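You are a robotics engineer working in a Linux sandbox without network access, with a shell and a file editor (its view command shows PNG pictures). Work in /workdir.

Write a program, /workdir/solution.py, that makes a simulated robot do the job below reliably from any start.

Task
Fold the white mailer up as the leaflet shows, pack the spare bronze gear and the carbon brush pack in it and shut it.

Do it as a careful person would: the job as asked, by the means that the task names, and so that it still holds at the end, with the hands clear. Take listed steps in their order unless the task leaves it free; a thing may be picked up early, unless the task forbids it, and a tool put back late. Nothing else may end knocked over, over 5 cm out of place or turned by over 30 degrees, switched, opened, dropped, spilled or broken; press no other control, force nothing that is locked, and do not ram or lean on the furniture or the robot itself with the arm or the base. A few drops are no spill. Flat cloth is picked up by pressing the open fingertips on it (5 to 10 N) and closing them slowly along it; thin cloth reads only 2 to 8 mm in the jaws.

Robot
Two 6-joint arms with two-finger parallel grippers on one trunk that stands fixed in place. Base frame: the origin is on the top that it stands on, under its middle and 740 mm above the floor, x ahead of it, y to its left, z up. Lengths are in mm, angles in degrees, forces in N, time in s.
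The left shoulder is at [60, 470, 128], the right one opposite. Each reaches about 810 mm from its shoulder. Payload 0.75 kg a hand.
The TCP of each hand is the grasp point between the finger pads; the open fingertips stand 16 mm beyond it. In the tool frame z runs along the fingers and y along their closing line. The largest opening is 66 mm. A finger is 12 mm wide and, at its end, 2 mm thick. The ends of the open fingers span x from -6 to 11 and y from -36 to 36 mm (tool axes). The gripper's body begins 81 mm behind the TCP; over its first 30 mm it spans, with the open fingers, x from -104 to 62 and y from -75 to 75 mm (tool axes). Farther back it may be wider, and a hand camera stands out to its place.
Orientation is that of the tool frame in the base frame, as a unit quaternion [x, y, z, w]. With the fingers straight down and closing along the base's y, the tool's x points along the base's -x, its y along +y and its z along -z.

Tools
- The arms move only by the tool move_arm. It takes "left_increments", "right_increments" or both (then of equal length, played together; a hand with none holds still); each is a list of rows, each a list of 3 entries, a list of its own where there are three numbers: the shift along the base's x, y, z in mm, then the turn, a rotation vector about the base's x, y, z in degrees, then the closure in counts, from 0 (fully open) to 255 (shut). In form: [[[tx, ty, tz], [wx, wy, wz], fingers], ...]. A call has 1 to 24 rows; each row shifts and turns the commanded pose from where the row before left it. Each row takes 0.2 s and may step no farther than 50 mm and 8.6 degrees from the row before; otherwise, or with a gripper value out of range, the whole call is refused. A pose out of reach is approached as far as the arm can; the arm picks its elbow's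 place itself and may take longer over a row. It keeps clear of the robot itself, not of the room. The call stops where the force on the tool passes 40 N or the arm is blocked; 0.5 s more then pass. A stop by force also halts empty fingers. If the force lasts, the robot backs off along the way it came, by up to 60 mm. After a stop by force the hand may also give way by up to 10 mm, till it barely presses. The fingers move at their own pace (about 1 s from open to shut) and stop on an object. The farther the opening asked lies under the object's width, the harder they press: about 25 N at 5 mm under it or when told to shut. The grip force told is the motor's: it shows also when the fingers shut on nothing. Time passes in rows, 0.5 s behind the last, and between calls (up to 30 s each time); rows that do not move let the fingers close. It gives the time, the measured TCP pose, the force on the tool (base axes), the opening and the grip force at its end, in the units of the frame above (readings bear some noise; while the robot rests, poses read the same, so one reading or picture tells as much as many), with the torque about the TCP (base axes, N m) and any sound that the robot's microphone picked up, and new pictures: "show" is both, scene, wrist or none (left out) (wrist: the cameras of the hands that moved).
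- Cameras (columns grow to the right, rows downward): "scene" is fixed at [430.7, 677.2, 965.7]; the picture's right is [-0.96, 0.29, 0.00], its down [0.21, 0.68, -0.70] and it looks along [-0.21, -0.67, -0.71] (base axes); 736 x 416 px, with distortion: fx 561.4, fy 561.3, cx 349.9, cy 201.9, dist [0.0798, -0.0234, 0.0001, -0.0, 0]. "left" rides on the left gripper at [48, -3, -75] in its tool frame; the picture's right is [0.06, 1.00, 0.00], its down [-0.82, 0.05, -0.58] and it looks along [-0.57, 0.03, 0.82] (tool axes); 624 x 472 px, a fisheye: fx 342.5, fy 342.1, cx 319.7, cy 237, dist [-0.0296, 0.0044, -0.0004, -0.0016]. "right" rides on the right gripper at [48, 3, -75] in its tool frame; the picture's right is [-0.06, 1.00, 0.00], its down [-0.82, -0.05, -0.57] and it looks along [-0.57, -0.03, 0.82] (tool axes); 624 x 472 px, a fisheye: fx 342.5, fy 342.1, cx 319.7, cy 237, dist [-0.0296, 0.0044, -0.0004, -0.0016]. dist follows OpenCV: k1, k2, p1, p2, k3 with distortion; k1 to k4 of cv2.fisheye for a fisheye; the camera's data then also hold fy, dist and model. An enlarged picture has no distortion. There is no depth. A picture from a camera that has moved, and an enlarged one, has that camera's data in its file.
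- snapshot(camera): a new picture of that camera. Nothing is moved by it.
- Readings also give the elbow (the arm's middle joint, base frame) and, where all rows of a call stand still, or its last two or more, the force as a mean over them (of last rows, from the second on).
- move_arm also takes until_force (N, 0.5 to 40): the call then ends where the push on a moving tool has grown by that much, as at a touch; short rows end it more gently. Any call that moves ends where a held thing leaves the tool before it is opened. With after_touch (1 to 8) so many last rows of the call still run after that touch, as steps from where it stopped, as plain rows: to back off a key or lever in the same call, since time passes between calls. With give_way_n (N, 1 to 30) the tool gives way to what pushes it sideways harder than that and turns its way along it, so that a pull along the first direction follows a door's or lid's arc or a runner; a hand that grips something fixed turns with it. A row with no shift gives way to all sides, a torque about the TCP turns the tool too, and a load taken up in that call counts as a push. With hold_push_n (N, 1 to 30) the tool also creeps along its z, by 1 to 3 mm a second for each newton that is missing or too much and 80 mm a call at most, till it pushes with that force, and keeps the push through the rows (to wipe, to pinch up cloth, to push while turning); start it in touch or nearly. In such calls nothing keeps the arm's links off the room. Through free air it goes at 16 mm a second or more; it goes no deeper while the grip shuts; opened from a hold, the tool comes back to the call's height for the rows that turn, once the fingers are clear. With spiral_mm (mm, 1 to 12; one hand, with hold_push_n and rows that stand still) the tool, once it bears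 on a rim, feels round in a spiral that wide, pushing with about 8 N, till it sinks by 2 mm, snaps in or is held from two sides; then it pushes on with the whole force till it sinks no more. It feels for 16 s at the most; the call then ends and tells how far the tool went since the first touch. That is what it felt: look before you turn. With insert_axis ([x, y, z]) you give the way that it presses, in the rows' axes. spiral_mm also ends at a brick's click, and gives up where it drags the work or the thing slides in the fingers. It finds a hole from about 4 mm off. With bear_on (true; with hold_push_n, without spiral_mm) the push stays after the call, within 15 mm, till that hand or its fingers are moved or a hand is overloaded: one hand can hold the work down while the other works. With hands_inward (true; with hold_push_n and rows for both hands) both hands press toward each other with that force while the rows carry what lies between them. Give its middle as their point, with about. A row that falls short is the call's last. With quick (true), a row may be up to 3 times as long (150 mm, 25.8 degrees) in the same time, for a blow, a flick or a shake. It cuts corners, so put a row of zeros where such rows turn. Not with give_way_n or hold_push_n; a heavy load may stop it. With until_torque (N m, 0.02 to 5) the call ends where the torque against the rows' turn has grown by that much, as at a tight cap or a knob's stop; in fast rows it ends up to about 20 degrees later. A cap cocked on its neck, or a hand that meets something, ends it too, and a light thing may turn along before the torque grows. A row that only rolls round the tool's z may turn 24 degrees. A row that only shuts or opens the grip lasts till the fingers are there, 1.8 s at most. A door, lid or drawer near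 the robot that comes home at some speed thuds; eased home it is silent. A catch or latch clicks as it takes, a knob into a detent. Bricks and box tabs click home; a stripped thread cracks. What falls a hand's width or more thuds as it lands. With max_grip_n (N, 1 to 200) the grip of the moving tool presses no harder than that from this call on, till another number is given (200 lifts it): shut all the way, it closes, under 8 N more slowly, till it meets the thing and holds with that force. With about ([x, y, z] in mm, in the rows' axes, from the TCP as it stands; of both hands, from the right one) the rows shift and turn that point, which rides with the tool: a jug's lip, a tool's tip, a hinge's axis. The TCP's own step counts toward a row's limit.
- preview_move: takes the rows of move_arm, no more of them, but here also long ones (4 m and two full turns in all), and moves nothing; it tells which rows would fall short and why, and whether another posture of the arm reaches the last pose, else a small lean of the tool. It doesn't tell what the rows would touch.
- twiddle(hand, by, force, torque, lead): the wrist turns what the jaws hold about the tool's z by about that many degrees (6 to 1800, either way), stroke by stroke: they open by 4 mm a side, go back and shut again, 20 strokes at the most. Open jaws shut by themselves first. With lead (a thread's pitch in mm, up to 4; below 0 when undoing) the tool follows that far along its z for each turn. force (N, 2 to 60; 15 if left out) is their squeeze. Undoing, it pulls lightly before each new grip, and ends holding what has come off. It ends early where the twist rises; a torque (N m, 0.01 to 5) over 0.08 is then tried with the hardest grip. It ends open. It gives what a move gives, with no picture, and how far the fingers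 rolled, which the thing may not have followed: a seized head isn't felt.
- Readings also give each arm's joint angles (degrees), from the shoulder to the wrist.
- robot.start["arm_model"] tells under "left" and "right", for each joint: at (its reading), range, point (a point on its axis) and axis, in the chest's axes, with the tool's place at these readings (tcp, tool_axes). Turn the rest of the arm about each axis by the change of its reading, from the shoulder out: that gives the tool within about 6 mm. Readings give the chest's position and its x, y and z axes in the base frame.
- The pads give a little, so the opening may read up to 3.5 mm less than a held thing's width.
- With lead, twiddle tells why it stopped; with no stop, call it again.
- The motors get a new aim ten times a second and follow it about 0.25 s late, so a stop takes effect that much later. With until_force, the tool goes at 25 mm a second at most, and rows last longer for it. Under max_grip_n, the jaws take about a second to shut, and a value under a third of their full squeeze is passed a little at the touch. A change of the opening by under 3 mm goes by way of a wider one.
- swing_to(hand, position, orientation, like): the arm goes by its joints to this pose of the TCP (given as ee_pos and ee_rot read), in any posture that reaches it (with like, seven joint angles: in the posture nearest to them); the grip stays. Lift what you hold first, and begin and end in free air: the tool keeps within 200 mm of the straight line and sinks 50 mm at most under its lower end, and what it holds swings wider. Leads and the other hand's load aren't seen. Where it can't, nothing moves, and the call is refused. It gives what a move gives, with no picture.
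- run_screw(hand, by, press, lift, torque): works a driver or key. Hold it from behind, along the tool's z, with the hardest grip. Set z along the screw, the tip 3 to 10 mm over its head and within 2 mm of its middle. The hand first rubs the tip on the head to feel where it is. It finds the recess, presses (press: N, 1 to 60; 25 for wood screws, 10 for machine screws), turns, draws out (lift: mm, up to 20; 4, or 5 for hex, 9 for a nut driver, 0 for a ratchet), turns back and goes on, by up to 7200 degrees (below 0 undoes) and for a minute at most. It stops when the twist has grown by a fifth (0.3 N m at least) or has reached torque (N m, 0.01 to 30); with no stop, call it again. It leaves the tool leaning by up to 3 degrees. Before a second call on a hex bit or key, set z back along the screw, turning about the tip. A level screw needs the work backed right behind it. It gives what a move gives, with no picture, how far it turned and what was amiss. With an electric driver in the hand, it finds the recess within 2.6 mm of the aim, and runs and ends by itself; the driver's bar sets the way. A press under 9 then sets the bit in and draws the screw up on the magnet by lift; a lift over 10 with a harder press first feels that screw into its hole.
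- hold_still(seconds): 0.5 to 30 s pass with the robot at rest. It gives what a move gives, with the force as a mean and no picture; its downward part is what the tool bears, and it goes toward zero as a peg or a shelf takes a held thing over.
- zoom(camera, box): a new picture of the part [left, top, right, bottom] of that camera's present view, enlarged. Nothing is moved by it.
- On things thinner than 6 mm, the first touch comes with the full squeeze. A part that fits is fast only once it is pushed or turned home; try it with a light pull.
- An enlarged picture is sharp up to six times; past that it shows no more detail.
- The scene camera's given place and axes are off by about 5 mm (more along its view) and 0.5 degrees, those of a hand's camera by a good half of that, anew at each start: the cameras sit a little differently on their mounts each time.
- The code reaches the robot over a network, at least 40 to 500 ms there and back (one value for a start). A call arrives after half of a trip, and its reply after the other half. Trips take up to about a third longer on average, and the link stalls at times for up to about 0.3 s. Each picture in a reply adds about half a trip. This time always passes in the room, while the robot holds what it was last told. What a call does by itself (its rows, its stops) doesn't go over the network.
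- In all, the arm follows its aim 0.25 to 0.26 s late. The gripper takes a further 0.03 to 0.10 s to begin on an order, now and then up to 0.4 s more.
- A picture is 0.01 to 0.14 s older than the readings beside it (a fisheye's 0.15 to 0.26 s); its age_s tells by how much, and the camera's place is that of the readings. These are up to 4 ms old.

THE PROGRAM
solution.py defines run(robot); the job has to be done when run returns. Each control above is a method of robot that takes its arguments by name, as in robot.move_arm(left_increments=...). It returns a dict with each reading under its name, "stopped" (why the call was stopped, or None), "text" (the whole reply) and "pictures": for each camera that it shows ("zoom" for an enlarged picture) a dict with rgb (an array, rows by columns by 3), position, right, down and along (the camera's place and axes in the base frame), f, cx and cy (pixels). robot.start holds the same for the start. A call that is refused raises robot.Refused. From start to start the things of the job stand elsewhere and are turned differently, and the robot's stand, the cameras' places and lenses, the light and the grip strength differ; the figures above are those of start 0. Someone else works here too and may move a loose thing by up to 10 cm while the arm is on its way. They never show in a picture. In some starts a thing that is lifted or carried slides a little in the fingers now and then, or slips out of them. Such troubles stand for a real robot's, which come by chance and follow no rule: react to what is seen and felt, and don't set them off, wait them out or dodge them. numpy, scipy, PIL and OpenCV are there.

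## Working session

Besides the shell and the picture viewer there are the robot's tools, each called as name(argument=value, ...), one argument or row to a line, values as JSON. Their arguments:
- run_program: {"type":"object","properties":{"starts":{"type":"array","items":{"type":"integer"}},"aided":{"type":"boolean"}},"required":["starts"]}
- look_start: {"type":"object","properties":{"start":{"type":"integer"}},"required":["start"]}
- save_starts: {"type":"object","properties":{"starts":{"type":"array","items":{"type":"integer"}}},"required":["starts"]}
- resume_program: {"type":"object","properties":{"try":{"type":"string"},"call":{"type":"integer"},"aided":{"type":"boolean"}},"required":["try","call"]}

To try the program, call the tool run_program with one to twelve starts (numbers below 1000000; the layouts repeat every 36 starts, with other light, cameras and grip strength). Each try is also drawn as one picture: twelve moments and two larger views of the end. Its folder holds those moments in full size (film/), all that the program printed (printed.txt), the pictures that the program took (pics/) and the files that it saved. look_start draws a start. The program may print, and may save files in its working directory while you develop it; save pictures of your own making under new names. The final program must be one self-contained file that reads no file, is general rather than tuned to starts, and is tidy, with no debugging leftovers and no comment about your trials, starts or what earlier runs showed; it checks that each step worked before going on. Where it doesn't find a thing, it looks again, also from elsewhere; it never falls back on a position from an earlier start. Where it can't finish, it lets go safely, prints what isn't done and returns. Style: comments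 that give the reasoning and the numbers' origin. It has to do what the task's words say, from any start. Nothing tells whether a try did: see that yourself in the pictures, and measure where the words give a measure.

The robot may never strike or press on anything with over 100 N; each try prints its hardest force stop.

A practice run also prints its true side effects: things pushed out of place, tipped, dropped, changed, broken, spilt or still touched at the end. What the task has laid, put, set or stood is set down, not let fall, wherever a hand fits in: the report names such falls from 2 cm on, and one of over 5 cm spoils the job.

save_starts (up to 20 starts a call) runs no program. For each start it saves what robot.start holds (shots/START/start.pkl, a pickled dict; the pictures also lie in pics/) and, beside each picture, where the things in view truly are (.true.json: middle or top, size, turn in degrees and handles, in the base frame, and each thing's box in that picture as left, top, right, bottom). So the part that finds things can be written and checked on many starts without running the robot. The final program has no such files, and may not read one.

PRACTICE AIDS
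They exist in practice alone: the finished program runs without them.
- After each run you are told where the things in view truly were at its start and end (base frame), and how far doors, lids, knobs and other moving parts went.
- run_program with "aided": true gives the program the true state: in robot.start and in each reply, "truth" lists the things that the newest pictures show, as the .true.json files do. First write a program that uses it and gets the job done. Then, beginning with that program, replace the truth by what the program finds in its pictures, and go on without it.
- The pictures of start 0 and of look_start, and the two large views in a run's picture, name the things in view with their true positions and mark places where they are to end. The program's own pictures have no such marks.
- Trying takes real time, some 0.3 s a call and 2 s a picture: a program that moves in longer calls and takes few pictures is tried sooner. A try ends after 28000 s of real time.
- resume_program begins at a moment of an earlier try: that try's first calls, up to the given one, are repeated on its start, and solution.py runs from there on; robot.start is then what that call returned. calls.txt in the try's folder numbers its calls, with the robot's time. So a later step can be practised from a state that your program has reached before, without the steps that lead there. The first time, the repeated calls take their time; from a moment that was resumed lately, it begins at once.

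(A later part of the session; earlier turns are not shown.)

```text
truly, at the end (base frame, mm): white mailer middle [223.0, 5.0, 2.0], turned 90.0 degrees; white mailer inside top [219.0, 5.0, 3.0], turned 90.0 degrees; carbon brush pack middle [230.0, -427.0, 9.0], turned -132.0 degrees; white mailer left lid wing middle [156.0, -88.0, 106.0], turned to -2.9 degrees (shut 90.0, open 0.0); white mailer right lid wing middle [158.0, 98.0, 106.0], turned to 0.1 degrees (shut 90.0, open 0.0); white mailer left wall top middle [223.0, -75.0, 60.0], turned to 79.0 degrees (shut 90.0, open 0.0); white mailer right inner wall middle [223.0, 181.0, 2.0], turned to 0.0 degrees (shut 90.0, open 0.0); white mailer left outer wall middle [223.0, -79.0, 31.0], turned to 89.6 degrees (shut 90.0, open 0.0); white mailer left inner wall middle [223.0, -72.0, 33.0], turned to 100.1 degrees (shut 90.0, open 0.0); white mailer right wall top middle [223.0, 150.0, 2.0], turned to 0.6 degrees (shut 90.0, open 0.0); white mailer right back ear middle [185.0, 99.0, 31.0], turned to 49.1 degrees (shut 90.0, open 0.0); white mailer left back ear middle [190.0, -75.0, 32.0], turned to 89.7 degrees (shut 90.0, open 0.0); white mailer right front ear middle [250.0, 85.0, 29.0], turned to 88.8 degrees (shut 90.0, open 0.0); white mailer right outer wall middle [223.0, 117.0, 2.0], turned to 0.3 degrees (shut 90.0, open 0.0); white mailer tuck flap middle [147.0, 5.0, 178.0], turned to 0.4 degrees (shut 90.0, open 0.0); white mailer lid middle [158.0, 5.0, 106.0], turned to -0.0 degrees (shut 90.0, open 0.0)
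truly, parts that move: white mailer right inner wall turns from 90 (shut) to 0 (open) degrees: -0 at the start, -0 to 0.7 on the way, 0 at the end; white mailer right wall top turns from 90 (shut) to 0 (open) degrees: -0 at the start, -0.5 to 0.7 on the way, 0.6 at the end; white mailer right back ear turns from 90 (shut) to 0 (open) degrees: 0 at the start, -16.1 to 164.2 on the way, 49.1 at the end; white mailer left front ear turns from 90 (shut) to 0 (open) degrees: -0 at the start, -20.1 to 172 on the way, 89.4 at the end; white mailer right outer wall turns from 90 (shut) to 0 (open) degrees: -0 at the start, -1.8 to 5.6 on the way, 0.3 at the end; white mailer right lid wing turns from 90 (shut) to 0 (open) degrees: 0 at the start, 0 to 0.2 on the way, 0.1 at the end; white mailer left inner wall turns from 90 (shut) to 0 (open) degrees: -0 at the start, -35 to 110.3 on the way, 100.1 at the end; white mailer left wall top turns from 90 (shut) to 0 (open) degrees: -0 at the start, -0.2 to 113.6 on the way, 79 at the end
the right side wall: a finger has slipped off its ear
the right side wall: a finger has slipped off its ear
Stopped: the right side wall has not worked. Not done: roll the side walls over; pack the gear and the brush pack; shut the lid

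start 232: the program ran to its end; ended at 649 s after 375 calls; force stops 2, the hardest at 40 N; side effects: none; picture: runs/084_start232/film.png
truly, at the start (base frame, mm): white mailer middle [189.0, 172.0, 2.0], turned 128.0 degrees; spare bronze gear middle [22.0, -104.0, 8.0], turned -8.0 degrees; white mailer inside top [186.0, 170.0, 3.0], turned 128.0 degrees; carbon brush pack middle [236.0, -234.0, 9.0], turned -130.0 degrees; white mailer left inner wall middle [297.0, 33.0, 2.0], turned to -0.0 degrees (shut 90.0, open 0.0); white mailer left wall top middle [278.0, 58.0, 2.0], turned to -0.0 degrees (shut 90.0, open 0.0); white mailer left outer wall middle [258.0, 83.0, 2.0], turned to -0.0 degrees (shut 90.0, open 0.0); white mailer left back ear middle [191.0, 45.0, 2.0], turned to 0.0 degrees (shut 90.0, open 0.0); white mailer left front ear middle [312.0, 139.0, 2.0], turned to -0.0 degrees (shut 90.0, open 0.0); white mailer front wall middle [251.0, 220.0, 2.0], turned to 0.0 degrees (shut 90.0, open 0.0); white mailer right front ear middle [188.0, 299.0, 2.0], turned to -0.0 degrees (shut 90.0, open 0.0); white mailer left lid wing middle [124.0, 4.0, 2.0], turned to 0.0 degrees (shut 90.0, open 0.0); white mailer back wall middle [127.0, 124.0, 2.0], turned to -0.0 degrees (shut 90.0, open 0.0); white mailer right outer wall middle [120.0, 261.0, 2.0], turned to -0.0 degrees (shut 90.0, open 0.0); white mailer lid middle [67.0, 78.0, 2.0], turned to -0.0 degrees (shut 90.0, open 0.0); white mailer right wall top middle [101.0, 287.0, 2.0], turned to -0.0 degrees (shut 90.0, open 0.0)
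truly, at the end (base frame, mm): white mailer middle [222.0, -5.0, 2.0], turned 84.0 degrees; spare bronze gear middle [244.0, -337.0, 8.0], turned -48.0 degrees; white mailer inside top [218.0, -4.0, 3.0], turned 84.0 degrees; carbon brush pack middle [160.0, -319.0, 9.0], turned -131.0 degrees; white mailer right lid wing middle [174.0, 94.0, 107.0], turned to 0.2 degrees (shut 90.0, open 0.0); white mailer left lid wing middle [156.0, -92.0, 107.0], turned to -0.7 degrees (shut 90.0, open 0.0); white mailer left wall top middle [215.0, -84.0, 59.0], turned to 95.2 degrees (shut 90.0, open 0.0); white mailer right wall top middle [236.0, 133.0, 7.0], turned to 134.6 degrees (shut 90.0, open 0.0); white mailer left outer wall middle [214.0, -88.0, 31.0], turned to 89.5 degrees (shut 90.0, open 0.0); white mailer left front ear middle [245.0, -87.0, 31.0], turned to 89.4 degrees (shut 90.0, open 0.0); white mailer right front ear middle [260.0, 69.0, 31.0], turned to 99.7 degrees (shut 90.0, open 0.0); white mailer left inner wall middle [215.0, -81.0, 31.0], turned to 84.1 degrees (shut 90.0, open 0.0); white mailer right inner wall middle [233.0, 103.0, 7.0], turned to 46.8 degrees (shut 90.0, open 0.0); white mailer left back ear middle [185.0, -81.0, 31.0], turned to 89.4 degrees (shut 90.0, open 0.0); white mailer right outer wall middle [233.0, 107.0, 3.0], turned to 2.6 degrees (shut 90.0, open 0.0); white mailer right back ear middle [199.0, 74.0, 31.0], turned to 99.7 degrees (shut 90.0, open 0.0)
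truly, parts that move: white mailer left inner wall turns from 90 (shut) to 0 (open) degrees: -0 at the start, -41.3 to 109.6 on the way, 84.1 at the end; white mailer left wall top turns from 90 (shut) to 0 (open) degrees: -0 at the start, -0.3 to 123.4 on the way, 95.2 at the end; white mailer left outer wall turns from 90 (shut) to 0 (open) degrees: -0 at the start, -0.1 to 90.6 on the way, 89.5 at the end; white mailer left back ear turns from 90 (shut) to 0 (open) degrees: 0 at the start, -15.3 to 165.2 on the way, 89.4 at the end; white mailer left front ear turns from 90 (shut) to 0 (open) degrees: -0 at the start, -22 to 172 on the way, 89.4 at the end; white mailer front wall turns from 90 (shut) to 0 (open) degrees: 0 at the start, -0.3 to 145.6 on the way, 85.1 at the end; white mailer right front ear turns from 90 (shut) to 0 (open) degrees: -0 at the start, -22.5 to 172 on the way, 99.7 at the end; white mailer left lid wing turns from 90 (shut) to 0 (open) degrees: 0 at the start, -40.8 to 57.7 on the way, -0.7 at the end
the front wall: stopped in row 5 (left hand): the force on the tool passed its limit at 40 N (the readings are from after the stop); the commanded pose is now the measured one
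the left side wall: stopped in row 2 (left hand): the force on the tool passed its limit at 40 N (the readings are from after the stop); the commanded pose is now the measured one
Stopped: the left side wall has not worked. Not done: roll the side walls over; pack the gear and the brush pack; shut the lid

start 235: the program ran to its end; ended at 827 s after 378 calls; force stops 0; side effects: none; picture: runs/084_start235/film.png
truly, at the start (base frame, mm): white mailer middle [158.0, 55.0, 2.0], turned 58.0 degrees; spare bronze gear middle [46.0, -159.0, 8.0], turned -162.0 degrees; white mailer inside top [154.0, 57.0, 3.0], turned 58.0 degrees; carbon brush pack middle [144.0, -238.0, 9.0], turned -65.0 degrees; white mailer front wall middle [224.0, 14.0, 2.0], turned to 0.0 degrees (shut 90.0, open 0.0); white mailer right front ear middle [276.0, 101.0, 2.0], turned to -0.0 degrees (shut 90.0, open 0.0); white mailer left front ear middle [170.0, -72.0, 2.0], turned to -0.0 degrees (shut 90.0, open 0.0); white mailer right outer wall middle [216.0, 150.0, 2.0], turned to -0.0 degrees (shut 90.0, open 0.0); white mailer left outer wall middle [99.0, -41.0, 2.0], turned to -0.0 degrees (shut 90.0, open 0.0); white mailer right wall top middle [233.0, 178.0, 2.0], turned to -0.0 degrees (shut 90.0, open 0.0); white mailer left wall top middle [82.0, -69.0, 2.0], turned to -0.0 degrees (shut 90.0, open 0.0); white mailer right inner wall middle [250.0, 205.0, 2.0], turned to -0.0 degrees (shut 90.0, open 0.0); white mailer back wall middle [91.0, 95.0, 2.0], turned to -0.0 degrees (shut 90.0, open 0.0); white mailer left inner wall middle [66.0, -96.0, 2.0], turned to -0.0 degrees (shut 90.0, open 0.0); white mailer right back ear middle [145.0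, 181.0, 2.0], turned to 0.0 degrees (shut 90.0, open 0.0); white mailer left back ear middle [40.0, 8.0, 2.0], turned to 0.0 degrees (shut 90.0, open 0.0)
truly, at the end (base frame, mm): white mailer middle [224.0, 1.0, 1.0], turned 90.0 degrees; spare bronze gear middle [227.0, 26.0, 11.0], turned 175.0 degrees; white mailer right wall top middle [224.0, 81.0, 59.0], turned to 94.9 degrees (shut 90.0, open 0.0); white mailer left wall top middle [224.0, -79.0, 59.0], turned to 93.9 degrees (shut 90.0, open 0.0); white mailer right outer wall middle [224.0, 85.0, 31.0], turned to 89.5 degrees (shut 90.0, open 0.0); white mailer left outer wall middle [224.0, -83.0, 31.0], turned to 89.5 degrees (shut 90.0, open 0.0); white mailer right front ear middle [254.0, 81.0, 31.0], turned to 89.4 degrees (shut 90.0, open 0.0); white mailer right inner wall middle [224.0, 77.0, 31.0], turned to 84.3 degrees (shut 90.0, open 0.0); white mailer right lid wing middle [223.0, 71.0, 36.0], turned to 96.5 degrees (shut 90.0, open 0.0); white mailer left inner wall middle [224.0, -75.0, 31.0], turned to 85.4 degrees (shut 90.0, open 0.0); white mailer left lid wing middle [222.0, -66.0, 37.0], turned to 103.1 degrees (shut 90.0, open 0.0); white mailer lid middle [223.0, 1.0, 57.0], turned to 91.4 degrees (shut 90.0, open 0.0); white mailer tuck flap middle [270.0, 1.0, 30.0], turned to 88.1 degrees (shut 90.0, open 0.0); white mailer front wall middle [275.0, 1.0, 30.0], turned to 85.0 degrees (shut 90.0, open 0.0); white mailer back wall middle [175.0, 1.0, 31.0], turned to 91.3 degrees (shut 90.0, open 0.0)
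truly, parts that move: white mailer front wall turns from 90 (shut) to 0 (open) degrees: 0 at the start, -0.1 to 146.2 on the way, 85 at the end; white mailer right front ear turns from 90 (shut) to 0 (open) degrees: -0 at the start, -23.5 to 172 on the way, 89.4 at the end; white mailer left front ear turns from 90 (shut) to 0 (open) degrees: -0 at the start, -23.5 to 172 on the way, 89.4 at the end; white mailer right outer wall turns from 90 (shut) to 0 (open) degrees: -0 at the start, -0.6 to 90 on the way, 89.5 at the end; white mailer left outer wall turns from 90 (shut) to 0 (open) degrees: -0 at the start, -0.1 to 90.4 on the way, 89.5 at the end; white mailer right wall top turns from 90 (shut) to 0 (open) degrees: -0 at the start, -0.6 to 117.1 on the way, 94.9 at the end; white mailer left wall top turns from 90 (shut) to 0 (open) degrees: -0 at the start, -0.2 to 108.4 on the way, 93.9 at the end; white mailer right inner wall turns from 90 (shut) to 0 (open) degrees: -0 at the start, -31.2 to 96.4 on the way, 84.3 at the end
The mailer is folded, packed and shut.

start 236: the program ran to its end; ended at 832 s after 458 calls; force stops 1, the hardest at 40 N; side effects: none; picture: runs/084_start236/film.png
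truly, at the start (base frame, mm): white mailer middle [188.0, 96.0, 2.0], turned 69.0 degrees; spare bronze gear middle [117.0, -208.0, 8.0], turned -133.0 degrees; white mailer inside top [184.0, 97.0, 3.0], turned 69.0 degrees; carbon brush pack middle [-2.0, -127.0, 9.0], turned -162.0 degrees; white mailer right front ear middle [296.0, 162.0, 2.0], turned to -0.0 degrees (shut 90.0, open 0.0); white mailer front wall middle [260.0, 67.0, 2.0], turned to 0.0 degrees (shut 90.0, open 0.0); white mailer right outer wall middle [229.0, 200.0, 2.0], turned to -0.0 degrees (shut 90.0, open 0.0); white mailer right wall top middle [241.0, 230.0, 2.0], turned to -0.0 degrees (shut 90.0, open 0.0); white mailer left front ear middle [222.0, -27.0, 2.0], turned to -0.0 degrees (shut 90.0, open 0.0); white mailer right inner wall middle [252.0, 260.0, 2.0], turned to -0.0 degrees (shut 90.0, open 0.0); white mailer right back ear middle [153.0, 218.0, 2.0], turned to 0.0 degrees (shut 90.0, open 0.0); white mailer back wall middle [115.0, 124.0, 2.0], turned to -0.0 degrees (shut 90.0, open 0.0); white mailer left inner wall middle [124.0, -69.0, 2.0], turned to -0.0 degrees (shut 90.0, open 0.0); white mailer left outer wall middle [147.0, -9.0, 2.0], turned to -0.0 degrees (shut 90.0, open 0.0); white mailer left wall top middle [135.0, -39.0, 2.0], turned to -0.0 degrees (shut 90.0, open 0.0); white mailer left back ear middle [80.0, 29.0, 2.0], turned to 0.0 degrees (shut 90.0, open 0.0)
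truly, at the end (base frame, mm): white mailer middle [236.0, 33.0, 1.0], turned 102.0 degrees; spare bronze gear middle [223.0, 54.0, 11.0], turned -153.0 degrees; white mailer inside top [232.0, 32.0, 3.0], turned 102.0 degrees; carbon brush pack middle [238.0, 2.0, 11.0], turned -168.0 degrees; white mailer right lid wing middle [171.0, 115.0, 107.0], turned to 1.4 degrees (shut 90.0, open 0.0); white mailer left lid wing middle [214.0, -65.0, 107.0], turned to 18.5 degrees (shut 90.0, open 0.0); white mailer right wall top middle [220.0, 112.0, 59.0], turned to 94.6 degrees (shut 90.0, open 0.0); white mailer left wall top middle [252.0, -45.0, 59.0], turned to 94.9 degrees (shut 90.0, open 0.0); white mailer right outer wall middle [219.0, 115.0, 31.0], turned to 89.5 degrees (shut 90.0, open 0.0); white mailer left outer wall middle [253.0, -49.0, 31.0], turned to 89.5 degrees (shut 90.0, open 0.0); white mailer left front ear middle [280.0, -40.0, 30.0], turned to 89.4 degrees (shut 90.0, open 0.0); white mailer right inner wall middle [220.0, 108.0, 31.0], turned to 84.7 degrees (shut 90.0, open 0.0); white mailer left inner wall middle [251.0, -42.0, 31.0], turned to 84.4 degrees (shut 90.0, open 0.0); white mailer right back ear middle [193.0, 106.0, 28.0], turned to 89.4 degrees (shut 90.0, open 0.0); white mailer tuck flap middle [212.0, 28.0, 165.0], turned to 63.4 degrees (shut 90.0, open 0.0); white mailer left back ear middle [225.0, -51.0, 29.0], turned to 89.4 degrees (shut 90.0, open 0.0)
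truly, parts that move: white mailer right front ear turns from 90 (shut) to 0 (open) degrees: -0 at the start, -22.2 to 172 on the way, 89.4 at the end; white mailer front wall turns from 90 (shut) to 0 (open) degrees: 0 at the start, -0.2 to 145.7 on the way, 87.4 at the end; white mailer right outer wall turns from 90 (shut) to 0 (open) degrees: -0 at the start, -0.6 to 90.4 on the way, 89.5 at the end; white mailer right wall top turns from 90 (shut) to 0 (open) degrees: -0 at the start, -0.6 to 125.5 on the way, 94.6 at the end; white mailer left front ear turns from 90 (shut) to 0 (open) degrees: -0 at the start, -22.2 to 172 on the way, 89.4 at the end; white mailer right inner wall turns from 90 (shut) to 0 (open) degrees: -0 at the start, -47.7 to 112.8 on the way, 84.7 at the end; white mailer right back ear turns from 90 (shut) to 0 (open) degrees: 0 at the start, -14.4 to 165.7 on the way, 89.4 at the end; white mailer back wall turns from 90 (shut) to 0 (open) degrees: -0 at the start, -0 to 145.1 on the way, 91.3 at the end
the wings: stopped in row 17 (right hand): the force on the tool passed its limit at 40 N (the readings are from after the stop); the commanded pose is now the measured one
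the wings: a wing is not between the fingers
the wings: a wing is not between the fingers
Stopped: the wings has not worked. Not done: shut the lid

start 242: the program ran to its end; ended at 849 s after 415 calls; force stops 0; side effects: none; picture: runs/084_start242/film.png
truly, at the start (base frame, mm): white mailer middle [191.0, 117.0, 2.0], turned 55.0 degrees; white mailer inside top [188.0, 119.0, 3.0], turned 55.0 degrees; carbon brush pack middle [217.0, -126.0, 9.0], turned -134.0 degrees; white mailer right inner wall middle [292.0, 262.0, 2.0], turned to -0.0 degrees (shut 90.0, open 0.0); white mailer right wall top middle [274.0, 236.0, 2.0], turned to -0.0 degrees (shut 90.0, open 0.0); white mailer right front ear middle [312.0, 157.0, 2.0], turned to -0.0 degrees (shut 90.0, open 0.0); white mailer right outer wall middle [255.0, 210.0, 2.0], turned to -0.0 degrees (shut 90.0, open 0.0); white mailer left front ear middle [197.0, -10.0, 2.0], turned to -0.0 degrees (shut 90.0, open 0.0); white mailer right back ear middle [186.0, 244.0, 2.0], turned to 0.0 degrees (shut 90.0, open 0.0); white mailer front wall middle [255.0, 73.0, 2.0], turned to 0.0 degrees (shut 90.0, open 0.0); white mailer left outer wall middle [128.0, 25.0, 2.0], turned to -0.0 degrees (shut 90.0, open 0.0); white mailer left wall top middle [109.0, -2.0, 2.0], turned to -0.0 degrees (shut 90.0, open 0.0); white mailer back wall middle [127.0, 162.0, 2.0], turned to -0.0 degrees (shut 90.0, open 0.0); white mailer left inner wall middle [91.0, -28.0, 2.0], turned to -0.0 degrees (shut 90.0, open 0.0); white mailer right lid wing middle [117.0, 281.0, 2.0], turned to 0.0 degrees (shut 90.0, open 0.0); white mailer lid middle [64.0, 205.0, 2.0], turned to -0.0 degrees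 (shut 90.0, open 0.0)
truly, at the end (base frame, mm): white mailer middle [251.0, 2.0, 2.0], turned 96.0 degrees; spare bronze gear middle [249.0, 28.0, 11.0], turned -170.0 degrees; white mailer right wall top middle [242.0, 81.0, 59.0], turned to 95.2 degrees (shut 90.0, open 0.0); white mailer left wall top middle [259.0, -78.0, 59.0], turned to 94.5 degrees (shut 90.0, open 0.0); white mailer right outer wall middle [242.0, 85.0, 31.0], turned to 89.5 degrees (shut 90.0, open 0.0); white mailer right front ear middle [272.0, 84.0, 31.0], turned to 89.4 degrees (shut 90.0, open 0.0); white mailer right inner wall middle [243.0, 78.0, 31.0], turned to 84.1 degrees (shut 90.0, open 0.0); white mailer right lid wing middle [242.0, 71.0, 36.0], turned to 96.0 degrees (shut 90.0, open 0.0); white mailer left outer wall middle [259.0, -81.0, 31.0], turned to 89.5 degrees (shut 90.0, open 0.0); white mailer left inner wall middle [259.0, -74.0, 31.0], turned to 84.7 degrees (shut 90.0, open 0.0); white mailer left lid wing middle [257.0, -65.0, 37.0], turned to 103.1 degrees (shut 90.0, open 0.0); white mailer lid middle [251.0, 2.0, 57.0], turned to 91.3 degrees (shut 90.0, open 0.0); white mailer back wall middle [203.0, -3.0, 31.0], turned to 91.3 degrees (shut 90.0, open 0.0); white mailer tuck flap middle [297.0, 6.0, 30.0], turned to 88.1 degrees (shut 90.0, open 0.0); white mailer front wall middle [302.0, 7.0, 30.0], turned to 85.1 degrees (shut 90.0, open 0.0)
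truly, parts that move: white mailer right inner wall turns from 90 (shut) to 0 (open) degrees: -0 at the start, -17.6 to 109.3 on the way, 84.1 at the end; white mailer right wall top turns from 90 (shut) to 0 (open) degrees: -0 at the start, -0.6 to 108.4 on the way, 95.2 at the end; white mailer right front ear turns from 90 (shut) to 0 (open) degrees: -0 at the start, -25 to 172 on the way, 89.4 at the end; white mailer right outer wall turns from 90 (shut) to 0 (open) degrees: -0 at the start, -2 to 90 on the way, 89.5 at the end; white mailer left front ear turns from 90 (shut) to 0 (open) degrees: -0 at the start, -22.2 to 172 on the way, 89.4 at the end; white mailer right back ear turns from 90 (shut) to 0 (open) degrees: 0 at the start, -14.8 to 166.4 on the way, 89.4 at the end; white mailer front wall turns from 90 (shut) to 0 (open) degrees: 0 at the start, -0.2 to 145.8 on the way, 85.1 at the end; white mailer left outer wall turns from 90 (shut) to 0 (open) degrees: -0 at the start, -0.1 to 90.6 on the way, 89.5 at the end
the right side wall: a finger has slipped off its ear
The mailer is folded, packed and shut.

start 246: the program ran to its end; ended at 597 s after 280 calls; force stops 3, the hardest at 40 N; side effects: none; picture: runs/084_start246/film.png
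truly, at the start (base frame, mm): white mailer middle [249.0, 65.0, 2.0], turned 73.0 degrees; spare bronze gear middle [271.0, -242.0, 8.0], turned -104.0 degrees; white mailer inside top [246.0, 67.0, 3.0], turned 73.0 degrees; carbon brush pack middle [117.0, -253.0, 9.0], turned 9.0 degrees; white mailer front wall middle [324.0, 43.0, 2.0], turned to 0.0 degrees (shut 90.0, open 0.0); white mailer left front ear middle [293.0, -54.0, 2.0], turned to -0.0 degrees (shut 90.0, open 0.0); white mailer left outer wall middle [217.0, -42.0, 2.0], turned to -0.0 degrees (shut 90.0, open 0.0); white mailer left wall top middle [207.0, -73.0, 2.0], turned to -0.0 degrees (shut 90.0, open 0.0); white mailer back wall middle [175.0, 88.0, 2.0], turned to -0.0 degrees (shut 90.0, open 0.0); white mailer right front ear middle [352.0, 140.0, 2.0], turned to -0.0 degrees (shut 90.0, open 0.0); white mailer left back ear middle [147.0, -9.0, 2.0], turned to 0.0 degrees (shut 90.0, open 0.0); white mailer left inner wall middle [198.0, -103.0, 2.0], turned to -0.0 degrees (shut 90.0, open 0.0); white mailer right outer wall middle [282.0, 173.0, 2.0], turned to -0.0 degrees (shut 90.0, open 0.0); white mailer right back ear middle [206.0, 184.0, 2.0], turned to 0.0 degrees (shut 90.0, open 0.0); white mailer right wall top middle [292.0, 204.0, 2.0], turned to -0.0 degrees (shut 90.0, open 0.0); white mailer lid middle [102.0, 111.0, 2.0], turned to -0.0 degrees (shut 90.0, open 0.0)
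truly, at the end (base frame, mm): white mailer middle [255.0, 25.0, 2.0], turned 89.0 degrees; spare bronze gear middle [249.0, -335.0, 8.0], turned -125.0 degrees; white mailer inside top [251.0, 25.0, 3.0], turned 89.0 degrees; carbon brush pack middle [166.0, -320.0, 9.0], turned 51.0 degrees; white mailer left inner wall middle [252.0, -77.0, 75.0], turned to 15.8 degrees (shut 90.0, open 0.0); white mailer left wall top middle [252.0, -94.0, 50.0], turned to 60.3 degrees (shut 90.0, open 0.0); white mailer right lid wing middle [168.0, 119.0, 99.0], turned to 0.2 degrees (shut 90.0, open 0.0); white mailer left lid wing middle [163.0, -67.0, 99.0], turned to -2.3 degrees (shut 90.0, open 0.0); white mailer right inner wall middle [258.0, 201.0, 3.0], turned to 0.0 degrees (shut 90.0, open 0.0); white mailer right wall top middle [257.0, 169.0, 2.0], turned to 0.6 degrees (shut 90.0, open 0.0); white mailer right front ear middle [293.0, 104.0, 34.0], turned to 89.2 degrees (shut 90.0, open 0.0); white mailer right back ear middle [214.0, 116.0, 34.0], turned to 60.5 degrees (shut 90.0, open 0.0); white mailer left outer wall middle [252.0, -77.0, 24.0], turned to 50.4 degrees (shut 90.0, open 0.0); white mailer right outer wall middle [257.0, 137.0, 2.0], turned to 0.5 degrees (shut 90.0, open 0.0); white mailer left back ear middle [213.0, -55.0, 35.0], turned to 87.5 degrees (shut 90.0, open 0.0); white mailer left front ear middle [289.0, -57.0, 34.0], turned to 88.4 degrees (shut 90.0, open 0.0)
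truly, parts that move: white mailer front wall turns from 90 (shut) to 0 (open) degrees: 0 at the start, 0 to 146.6 on the way, 73.5 at the end; white mailer left front ear turns from 90 (shut) to 0 (open) degrees: -0 at the start, -25 to 172 on the way, 88.4 at the end; white mailer left outer wall turns from 90 (shut) to 0 (open) degrees: -0 at the start, -0.1 to 89.6 on the way, 50.4 at the end; white mailer left wall top turns from 90 (shut) to 0 (open) degrees: -0 at the start, -0.2 to 116.6 on the way, 60.3 at the end; white mailer back wall turns from 90 (shut) to 0 (open) degrees: -0 at the start, -0 to 145.2 on the way, 68.1 at the end; white mailer right front ear turns from 90 (shut) to 0 (open) degrees: -0 at the start, -25 to 172 on the way, 89.2 at the end; white mailer left back ear turns from 90 (shut) to 0 (open) degrees: 0 at the start, -14.6 to 170 on the way, 87.5 at the end; white mailer left inner wall turns from 90 (shut) to 0 (open) degrees: -0 at the start, -36 to 34.4 on the way, 15.8 at the end
the right side wall: stopped in row 2 (right hand): the force on the tool passed its limit at 40 N (the readings are from after the stop); the commanded pose is now the measured one
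the right side wall: stopped in row 2 (right hand): the force on the tool passed its limit at 40 N (the readings are from after the stop); the commanded pose is now the measured one
the right side wall: stopped in row 3 (right hand): the force on the tool passed its limit at 40 N (the readings are from after the stop); the commanded pose is now the measured one
Stopped: the right side wall has not worked. Not done: roll the side walls over; pack the gear and the brush pack; shut the lid

start 251: the program ran to its end; ended at 689 s after 356 calls; force stops 0; side effects: none; picture: runs/084_start251/film.png
truly, at the start (base frame, mm): white mailer middle [144.0, 60.0, 2.0], turned 122.0 degrees; spare bronze gear middle [57.0, -269.0, 8.0], turned -99.0 degrees; white mailer inside top [141.0, 58.0, 3.0], turned 122.0 degrees; carbon brush pack middle [139.0, -362.0, 9.0], turned -165.0 degrees; white mailer left inner wall middle [237.0, -90.0, 2.0], turned to -0.0 degrees (shut 90.0, open 0.0); white mailer right front ear middle [156.0, 186.0, 2.0], turned to -0.0 degrees (shut 90.0, open 0.0); white mailer left wall top middle [220.0, -63.0, 2.0], turned to -0.0 degrees (shut 90.0, open 0.0)
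truly, at the end (base frame, mm): white mailer middle [223.0, 4.0, 2.0], turned 90.0 degrees; spare bronze gear middle [227.0, 28.0, 11.0], turned 170.0 degrees; white mailer inside top [219.0, 4.0, 3.0], turned 90.0 degrees; carbon brush pack middle [139.0, -362.0, 9.0], turned -165.0 degrees; white mailer left lid wing middle [165.0, -89.0, 107.0], turned to -4.9 degrees (shut 90.0, open 0.0); white mailer right lid wing middle [166.0, 97.0, 107.0], turned to 0.2 degrees (shut 90.0, open 0.0); white mailer left wall top middle [223.0, -76.0, 59.0], turned to 95.1 degrees (shut 90.0, open 0.0); white mailer right wall top middle [222.0, 84.0, 59.0], turned to 95.2 degrees (shut 90.0, open 0.0); white mailer left outer wall middle [223.0, -79.0, 31.0], turned to 89.5 degrees (shut 90.0, open 0.0); white mailer left front ear middle [253.0, -76.0, 31.0], turned to 89.4 degrees (shut 90.0, open 0.0); white mailer right outer wall middle [222.0, 88.0, 31.0], turned to 89.5 degrees (shut 90.0, open 0.0); white mailer right front ear middle [253.0, 84.0, 31.0], turned to 89.4 degrees (shut 90.0, open 0.0); white mailer left inner wall middle [223.0, -72.0, 31.0], turned to 84.2 degrees (shut 90.0, open 0.0); white mailer right inner wall middle [222.0, 81.0, 31.0], turned to 84.1 degrees (shut 90.0, open 0.0); white mailer left back ear middle [193.0, -76.0, 31.0], turned to 89.4 degrees (shut 90.0, open 0.0); white mailer right back ear middle [193.0, 84.0, 31.0], turned to 89.4 degrees (shut 90.0, open 0.0)
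truly, parts that move: white mailer left inner wall turns from 90 (shut) to 0 (open) degrees: -0 at the start, -23 to 109.2 on the way, 84.2 at the end; white mailer right front ear turns from 90 (shut) to 0 (open) degrees: -0 at the start, -22.4 to 172 on the way, 89.4 at the end; white mailer left wall top turns from 90 (shut) to 0 (open) degrees: -0 at the start, -0.2 to 106.5 on the way, 95.1 at the end; white mailer front wall turns from 90 (shut) to 0 (open) degrees: 0 at the start, 0 to 145.8 on the way, 85.1 at the end; white mailer right wall top turns from 90 (shut) to 0 (open) degrees: -0 at the start, -0.4 to 117.8 on the way, 95.2 at the end; white mailer right outer wall turns from 90 (shut) to 0 (open) degrees: -0 at the start, -3.4 to 90.4 on the way, 89.5 at the end; white mailer right inner wall turns from 90 (shut) to 0 (open) degrees: -0 at the start, -33.8 to 110 on the way, 84.1 at the end; white mailer left back ear turns from 90 (shut) to 0 (open) degrees: 0 at the start, -15.1 to 170.7 on the way, 89.4 at the end
the brush pack: a pose was out of reach
the brush pack: a pose was out of reach
the brush pack: a pose was out of reach
Stopped: the brush pack has not worked. Not done: pack the gear and the brush pack; shut the lid
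```

```bash
cd /workdir; for r in 083 084; do for d in runs/${r}_*; do n=$(grep "checkpoint left_ears" $d/log.txt | tail -1 | awk '{print $5}'); echo -n "${d:5:3} ${d:14} $(grep 'checkpoint left_ears' $d/log.txt | tail -1 | grep -oE '(back|front|be\+|fe\+)=[0-9]*' | sed 's/[a-z+]*=//' | tr '\n' ' ')"; grep "^#$((n-1)) match" $d/log.txt | tail -1 | grep -oE "\([-0-9.,]*\)" | tr '\n' ' '; grep 'checkpoint left_ears' $d/log.txt | tail -1 | grep -oE "M\([-0-9,]*\)" | tr '\n' ' ';  grep "^#$((n+3)) " $d/log.txt | sed -E 's/^#[0-9]+ [0-9]+s\/[0-9]+//; s/ +/ /g; s/F\[[^]]*\]//; s/M\([^)]*\) y[0-9]+ t[0-9]+//; s/o\+=[-0-9]+//' | cut -c1-100; done; done
```

```text
083 181 70 75 83 88 (221.0,4.7) M(223,7)  L[59.7 8.7 42.5] e[ 2.6 -0.6 -2.9]  w11.4 | front=88 fe+=79 back=90 be+=90
083 182 68 78 84 90 (222.4,4.3) M(228,7)  L[59. 6.5 44. ] e[ 1.9 -2.8 -1.4]  w12.6 | front=86 be+=92 back=90
083 184 69 75 82 88 (221.5,4.5) M(229,4)  L[59.2 7.8 44.3] e[ 2.1 -1.5 -1.1]  w11.5 |  front=88 fe+=78 back=90 be+=89
083 186 72 77 84 90 (223.3,5.8) M(221,7)  L[58.2 8.9 42.5] e[ 1. -0.4 -2.9]  w12.0 | front=86 fe+=87 back=89 be+=92
083 187 69 76 83 89 (216.8,5.0) M(220,10)  L[60.1 7.5 42.8] e[ 2.9 -1.9 -2.6]  w12.7 | front=84 fe+=86 back=92 be+=92
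083 189 70 77 84 90 (219.6,4.7) M(213,5)  L[60.6 7.5 43.6] e[ 3.5 -1.8 -1.8]  w11.8 | front=90 fe+=81  back=90 be+=90
083 194 68 77 85 89 (222.7,5.1) M(223,9)  L[59.7 5. 43.6] e[ 2.6 -4.3 -1.8]  w11.8 | be+=94 front=84 back=93
083 196 69 77 84 89 (222.0,6.5) M(220,8)  L[59.7 6.6 42.8] e[ 2.6 -2.7 -2.6]  w11.9 | front=83 back=92 be+=92
083 200 70 75 83 88 (216.4,4.3) M(209,6)  L[59.8 7.5 44.3] e[ 2.6 -1.9 -1.1]  w11.6 | fe+=80 front=85 be+=90 back=92
083 204 71 76 83 89 (218.2,4.6) M(217,6)  L[60.1 8.6 43.1] e[ 2.9 -0.7 -2.2]  w10.8 | front=86 back=91 be+=90 fe+=83
083 206 70 77 83 89 (219.1,4.6) M(221,4)  L[60. 6.6 43.7] e[ 2.9 -2.8 -1.7]  w12.2 | fe+=86 front=84 be+=91 back=92
083 215 68 77 85 89 (216.0,5.5) M(219,7)  L[59.5 7.1 44.5] e[ 2.4 -2.2 -0.9]  w11.4 | front=85 back=93 be+=95
084 216 68 75 81 88 (222.2,5.2) M(217,3)  L[55.8 12.8 44.4] e[-1.3 3.4 -0.9]  w12.2 |  front=92  back=71
084 217 70 77 84 89 (222.8,4.8) M(225,8)  L[57.3 15.1 44.5] e[ 0.2 5.7 -0.8]  w12.2 |  front=93 fe+=87 back=72 
084 219 68 74 83 88 (213.1,4.3) M(210,5)  L[57.4 15.4 45.4] e[0.3 6.1 0. ]  w12.2 |  fe+=86 front=93  be+=82 back=70
084 224 68 76 84 89 (220.5,4.3) M(222,5)  L[56.3 13.8 46.2] e[-0.8 4.4 0.9]  w10.5 |  fe+=87 be+=88 front=93 back=79
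084 227 71 77 84 90 (220.6,4.5) M(219,4)  L[55.9 14.7 45.2] e[-1.2 5.3 -0.2]  w12.4 |  front=93 fe+=93 back=76 
084 230 70 76 83 89 (217.0,4.7) M(215,6)  L[57.8 13.7 44.7] e[ 0.7 4.3 -0.7]  w12.3 |   front=91 back=78
084 232 67 75 84 88 (220.2,5.3) M(220,5)  L[57.4 13.2 46.8] e[0.2 3.9 1.4]  w10.9 | front=92 fe+=87 back=77 be+=87
084 235 70 78 85 90 (219.0,4.5) M(219,4)  L[56.8 11.6 46.3] e[-0.3 2.3 0.9]  w11.1 |  front=90 fe+=92 back=87 be+=91
084 236 68 75 84 88 (222.9,5.2) M(216,7)  L[56.7 13.5 46.8] e[-0.5 4.2 1.4]  w12.0 |  fe+=86 front=91  be+=87 back=81
084 242 70 77 86 90 (222.7,5.0) M(225,4)  L[57.8 14. 45.8] e[0.7 4.7 0.4]  w12.5 |  fe+=86  front=90 back=77
084 246 71 78 84 89 (217.4,5.1) M(218,6)  L[56.5 13.2 44.7] e[-0.6 3.9 -0.7]  w12.0 |  front=92 back=79 fe+=91
084 251 68 77 88 89 (215.8,3.1) M(219,6)  L[55.6 13.4 46.6] e[-1.5 4. 1.2]  w11.9 |  fe+=90 front=91 be+=92 back=82
```

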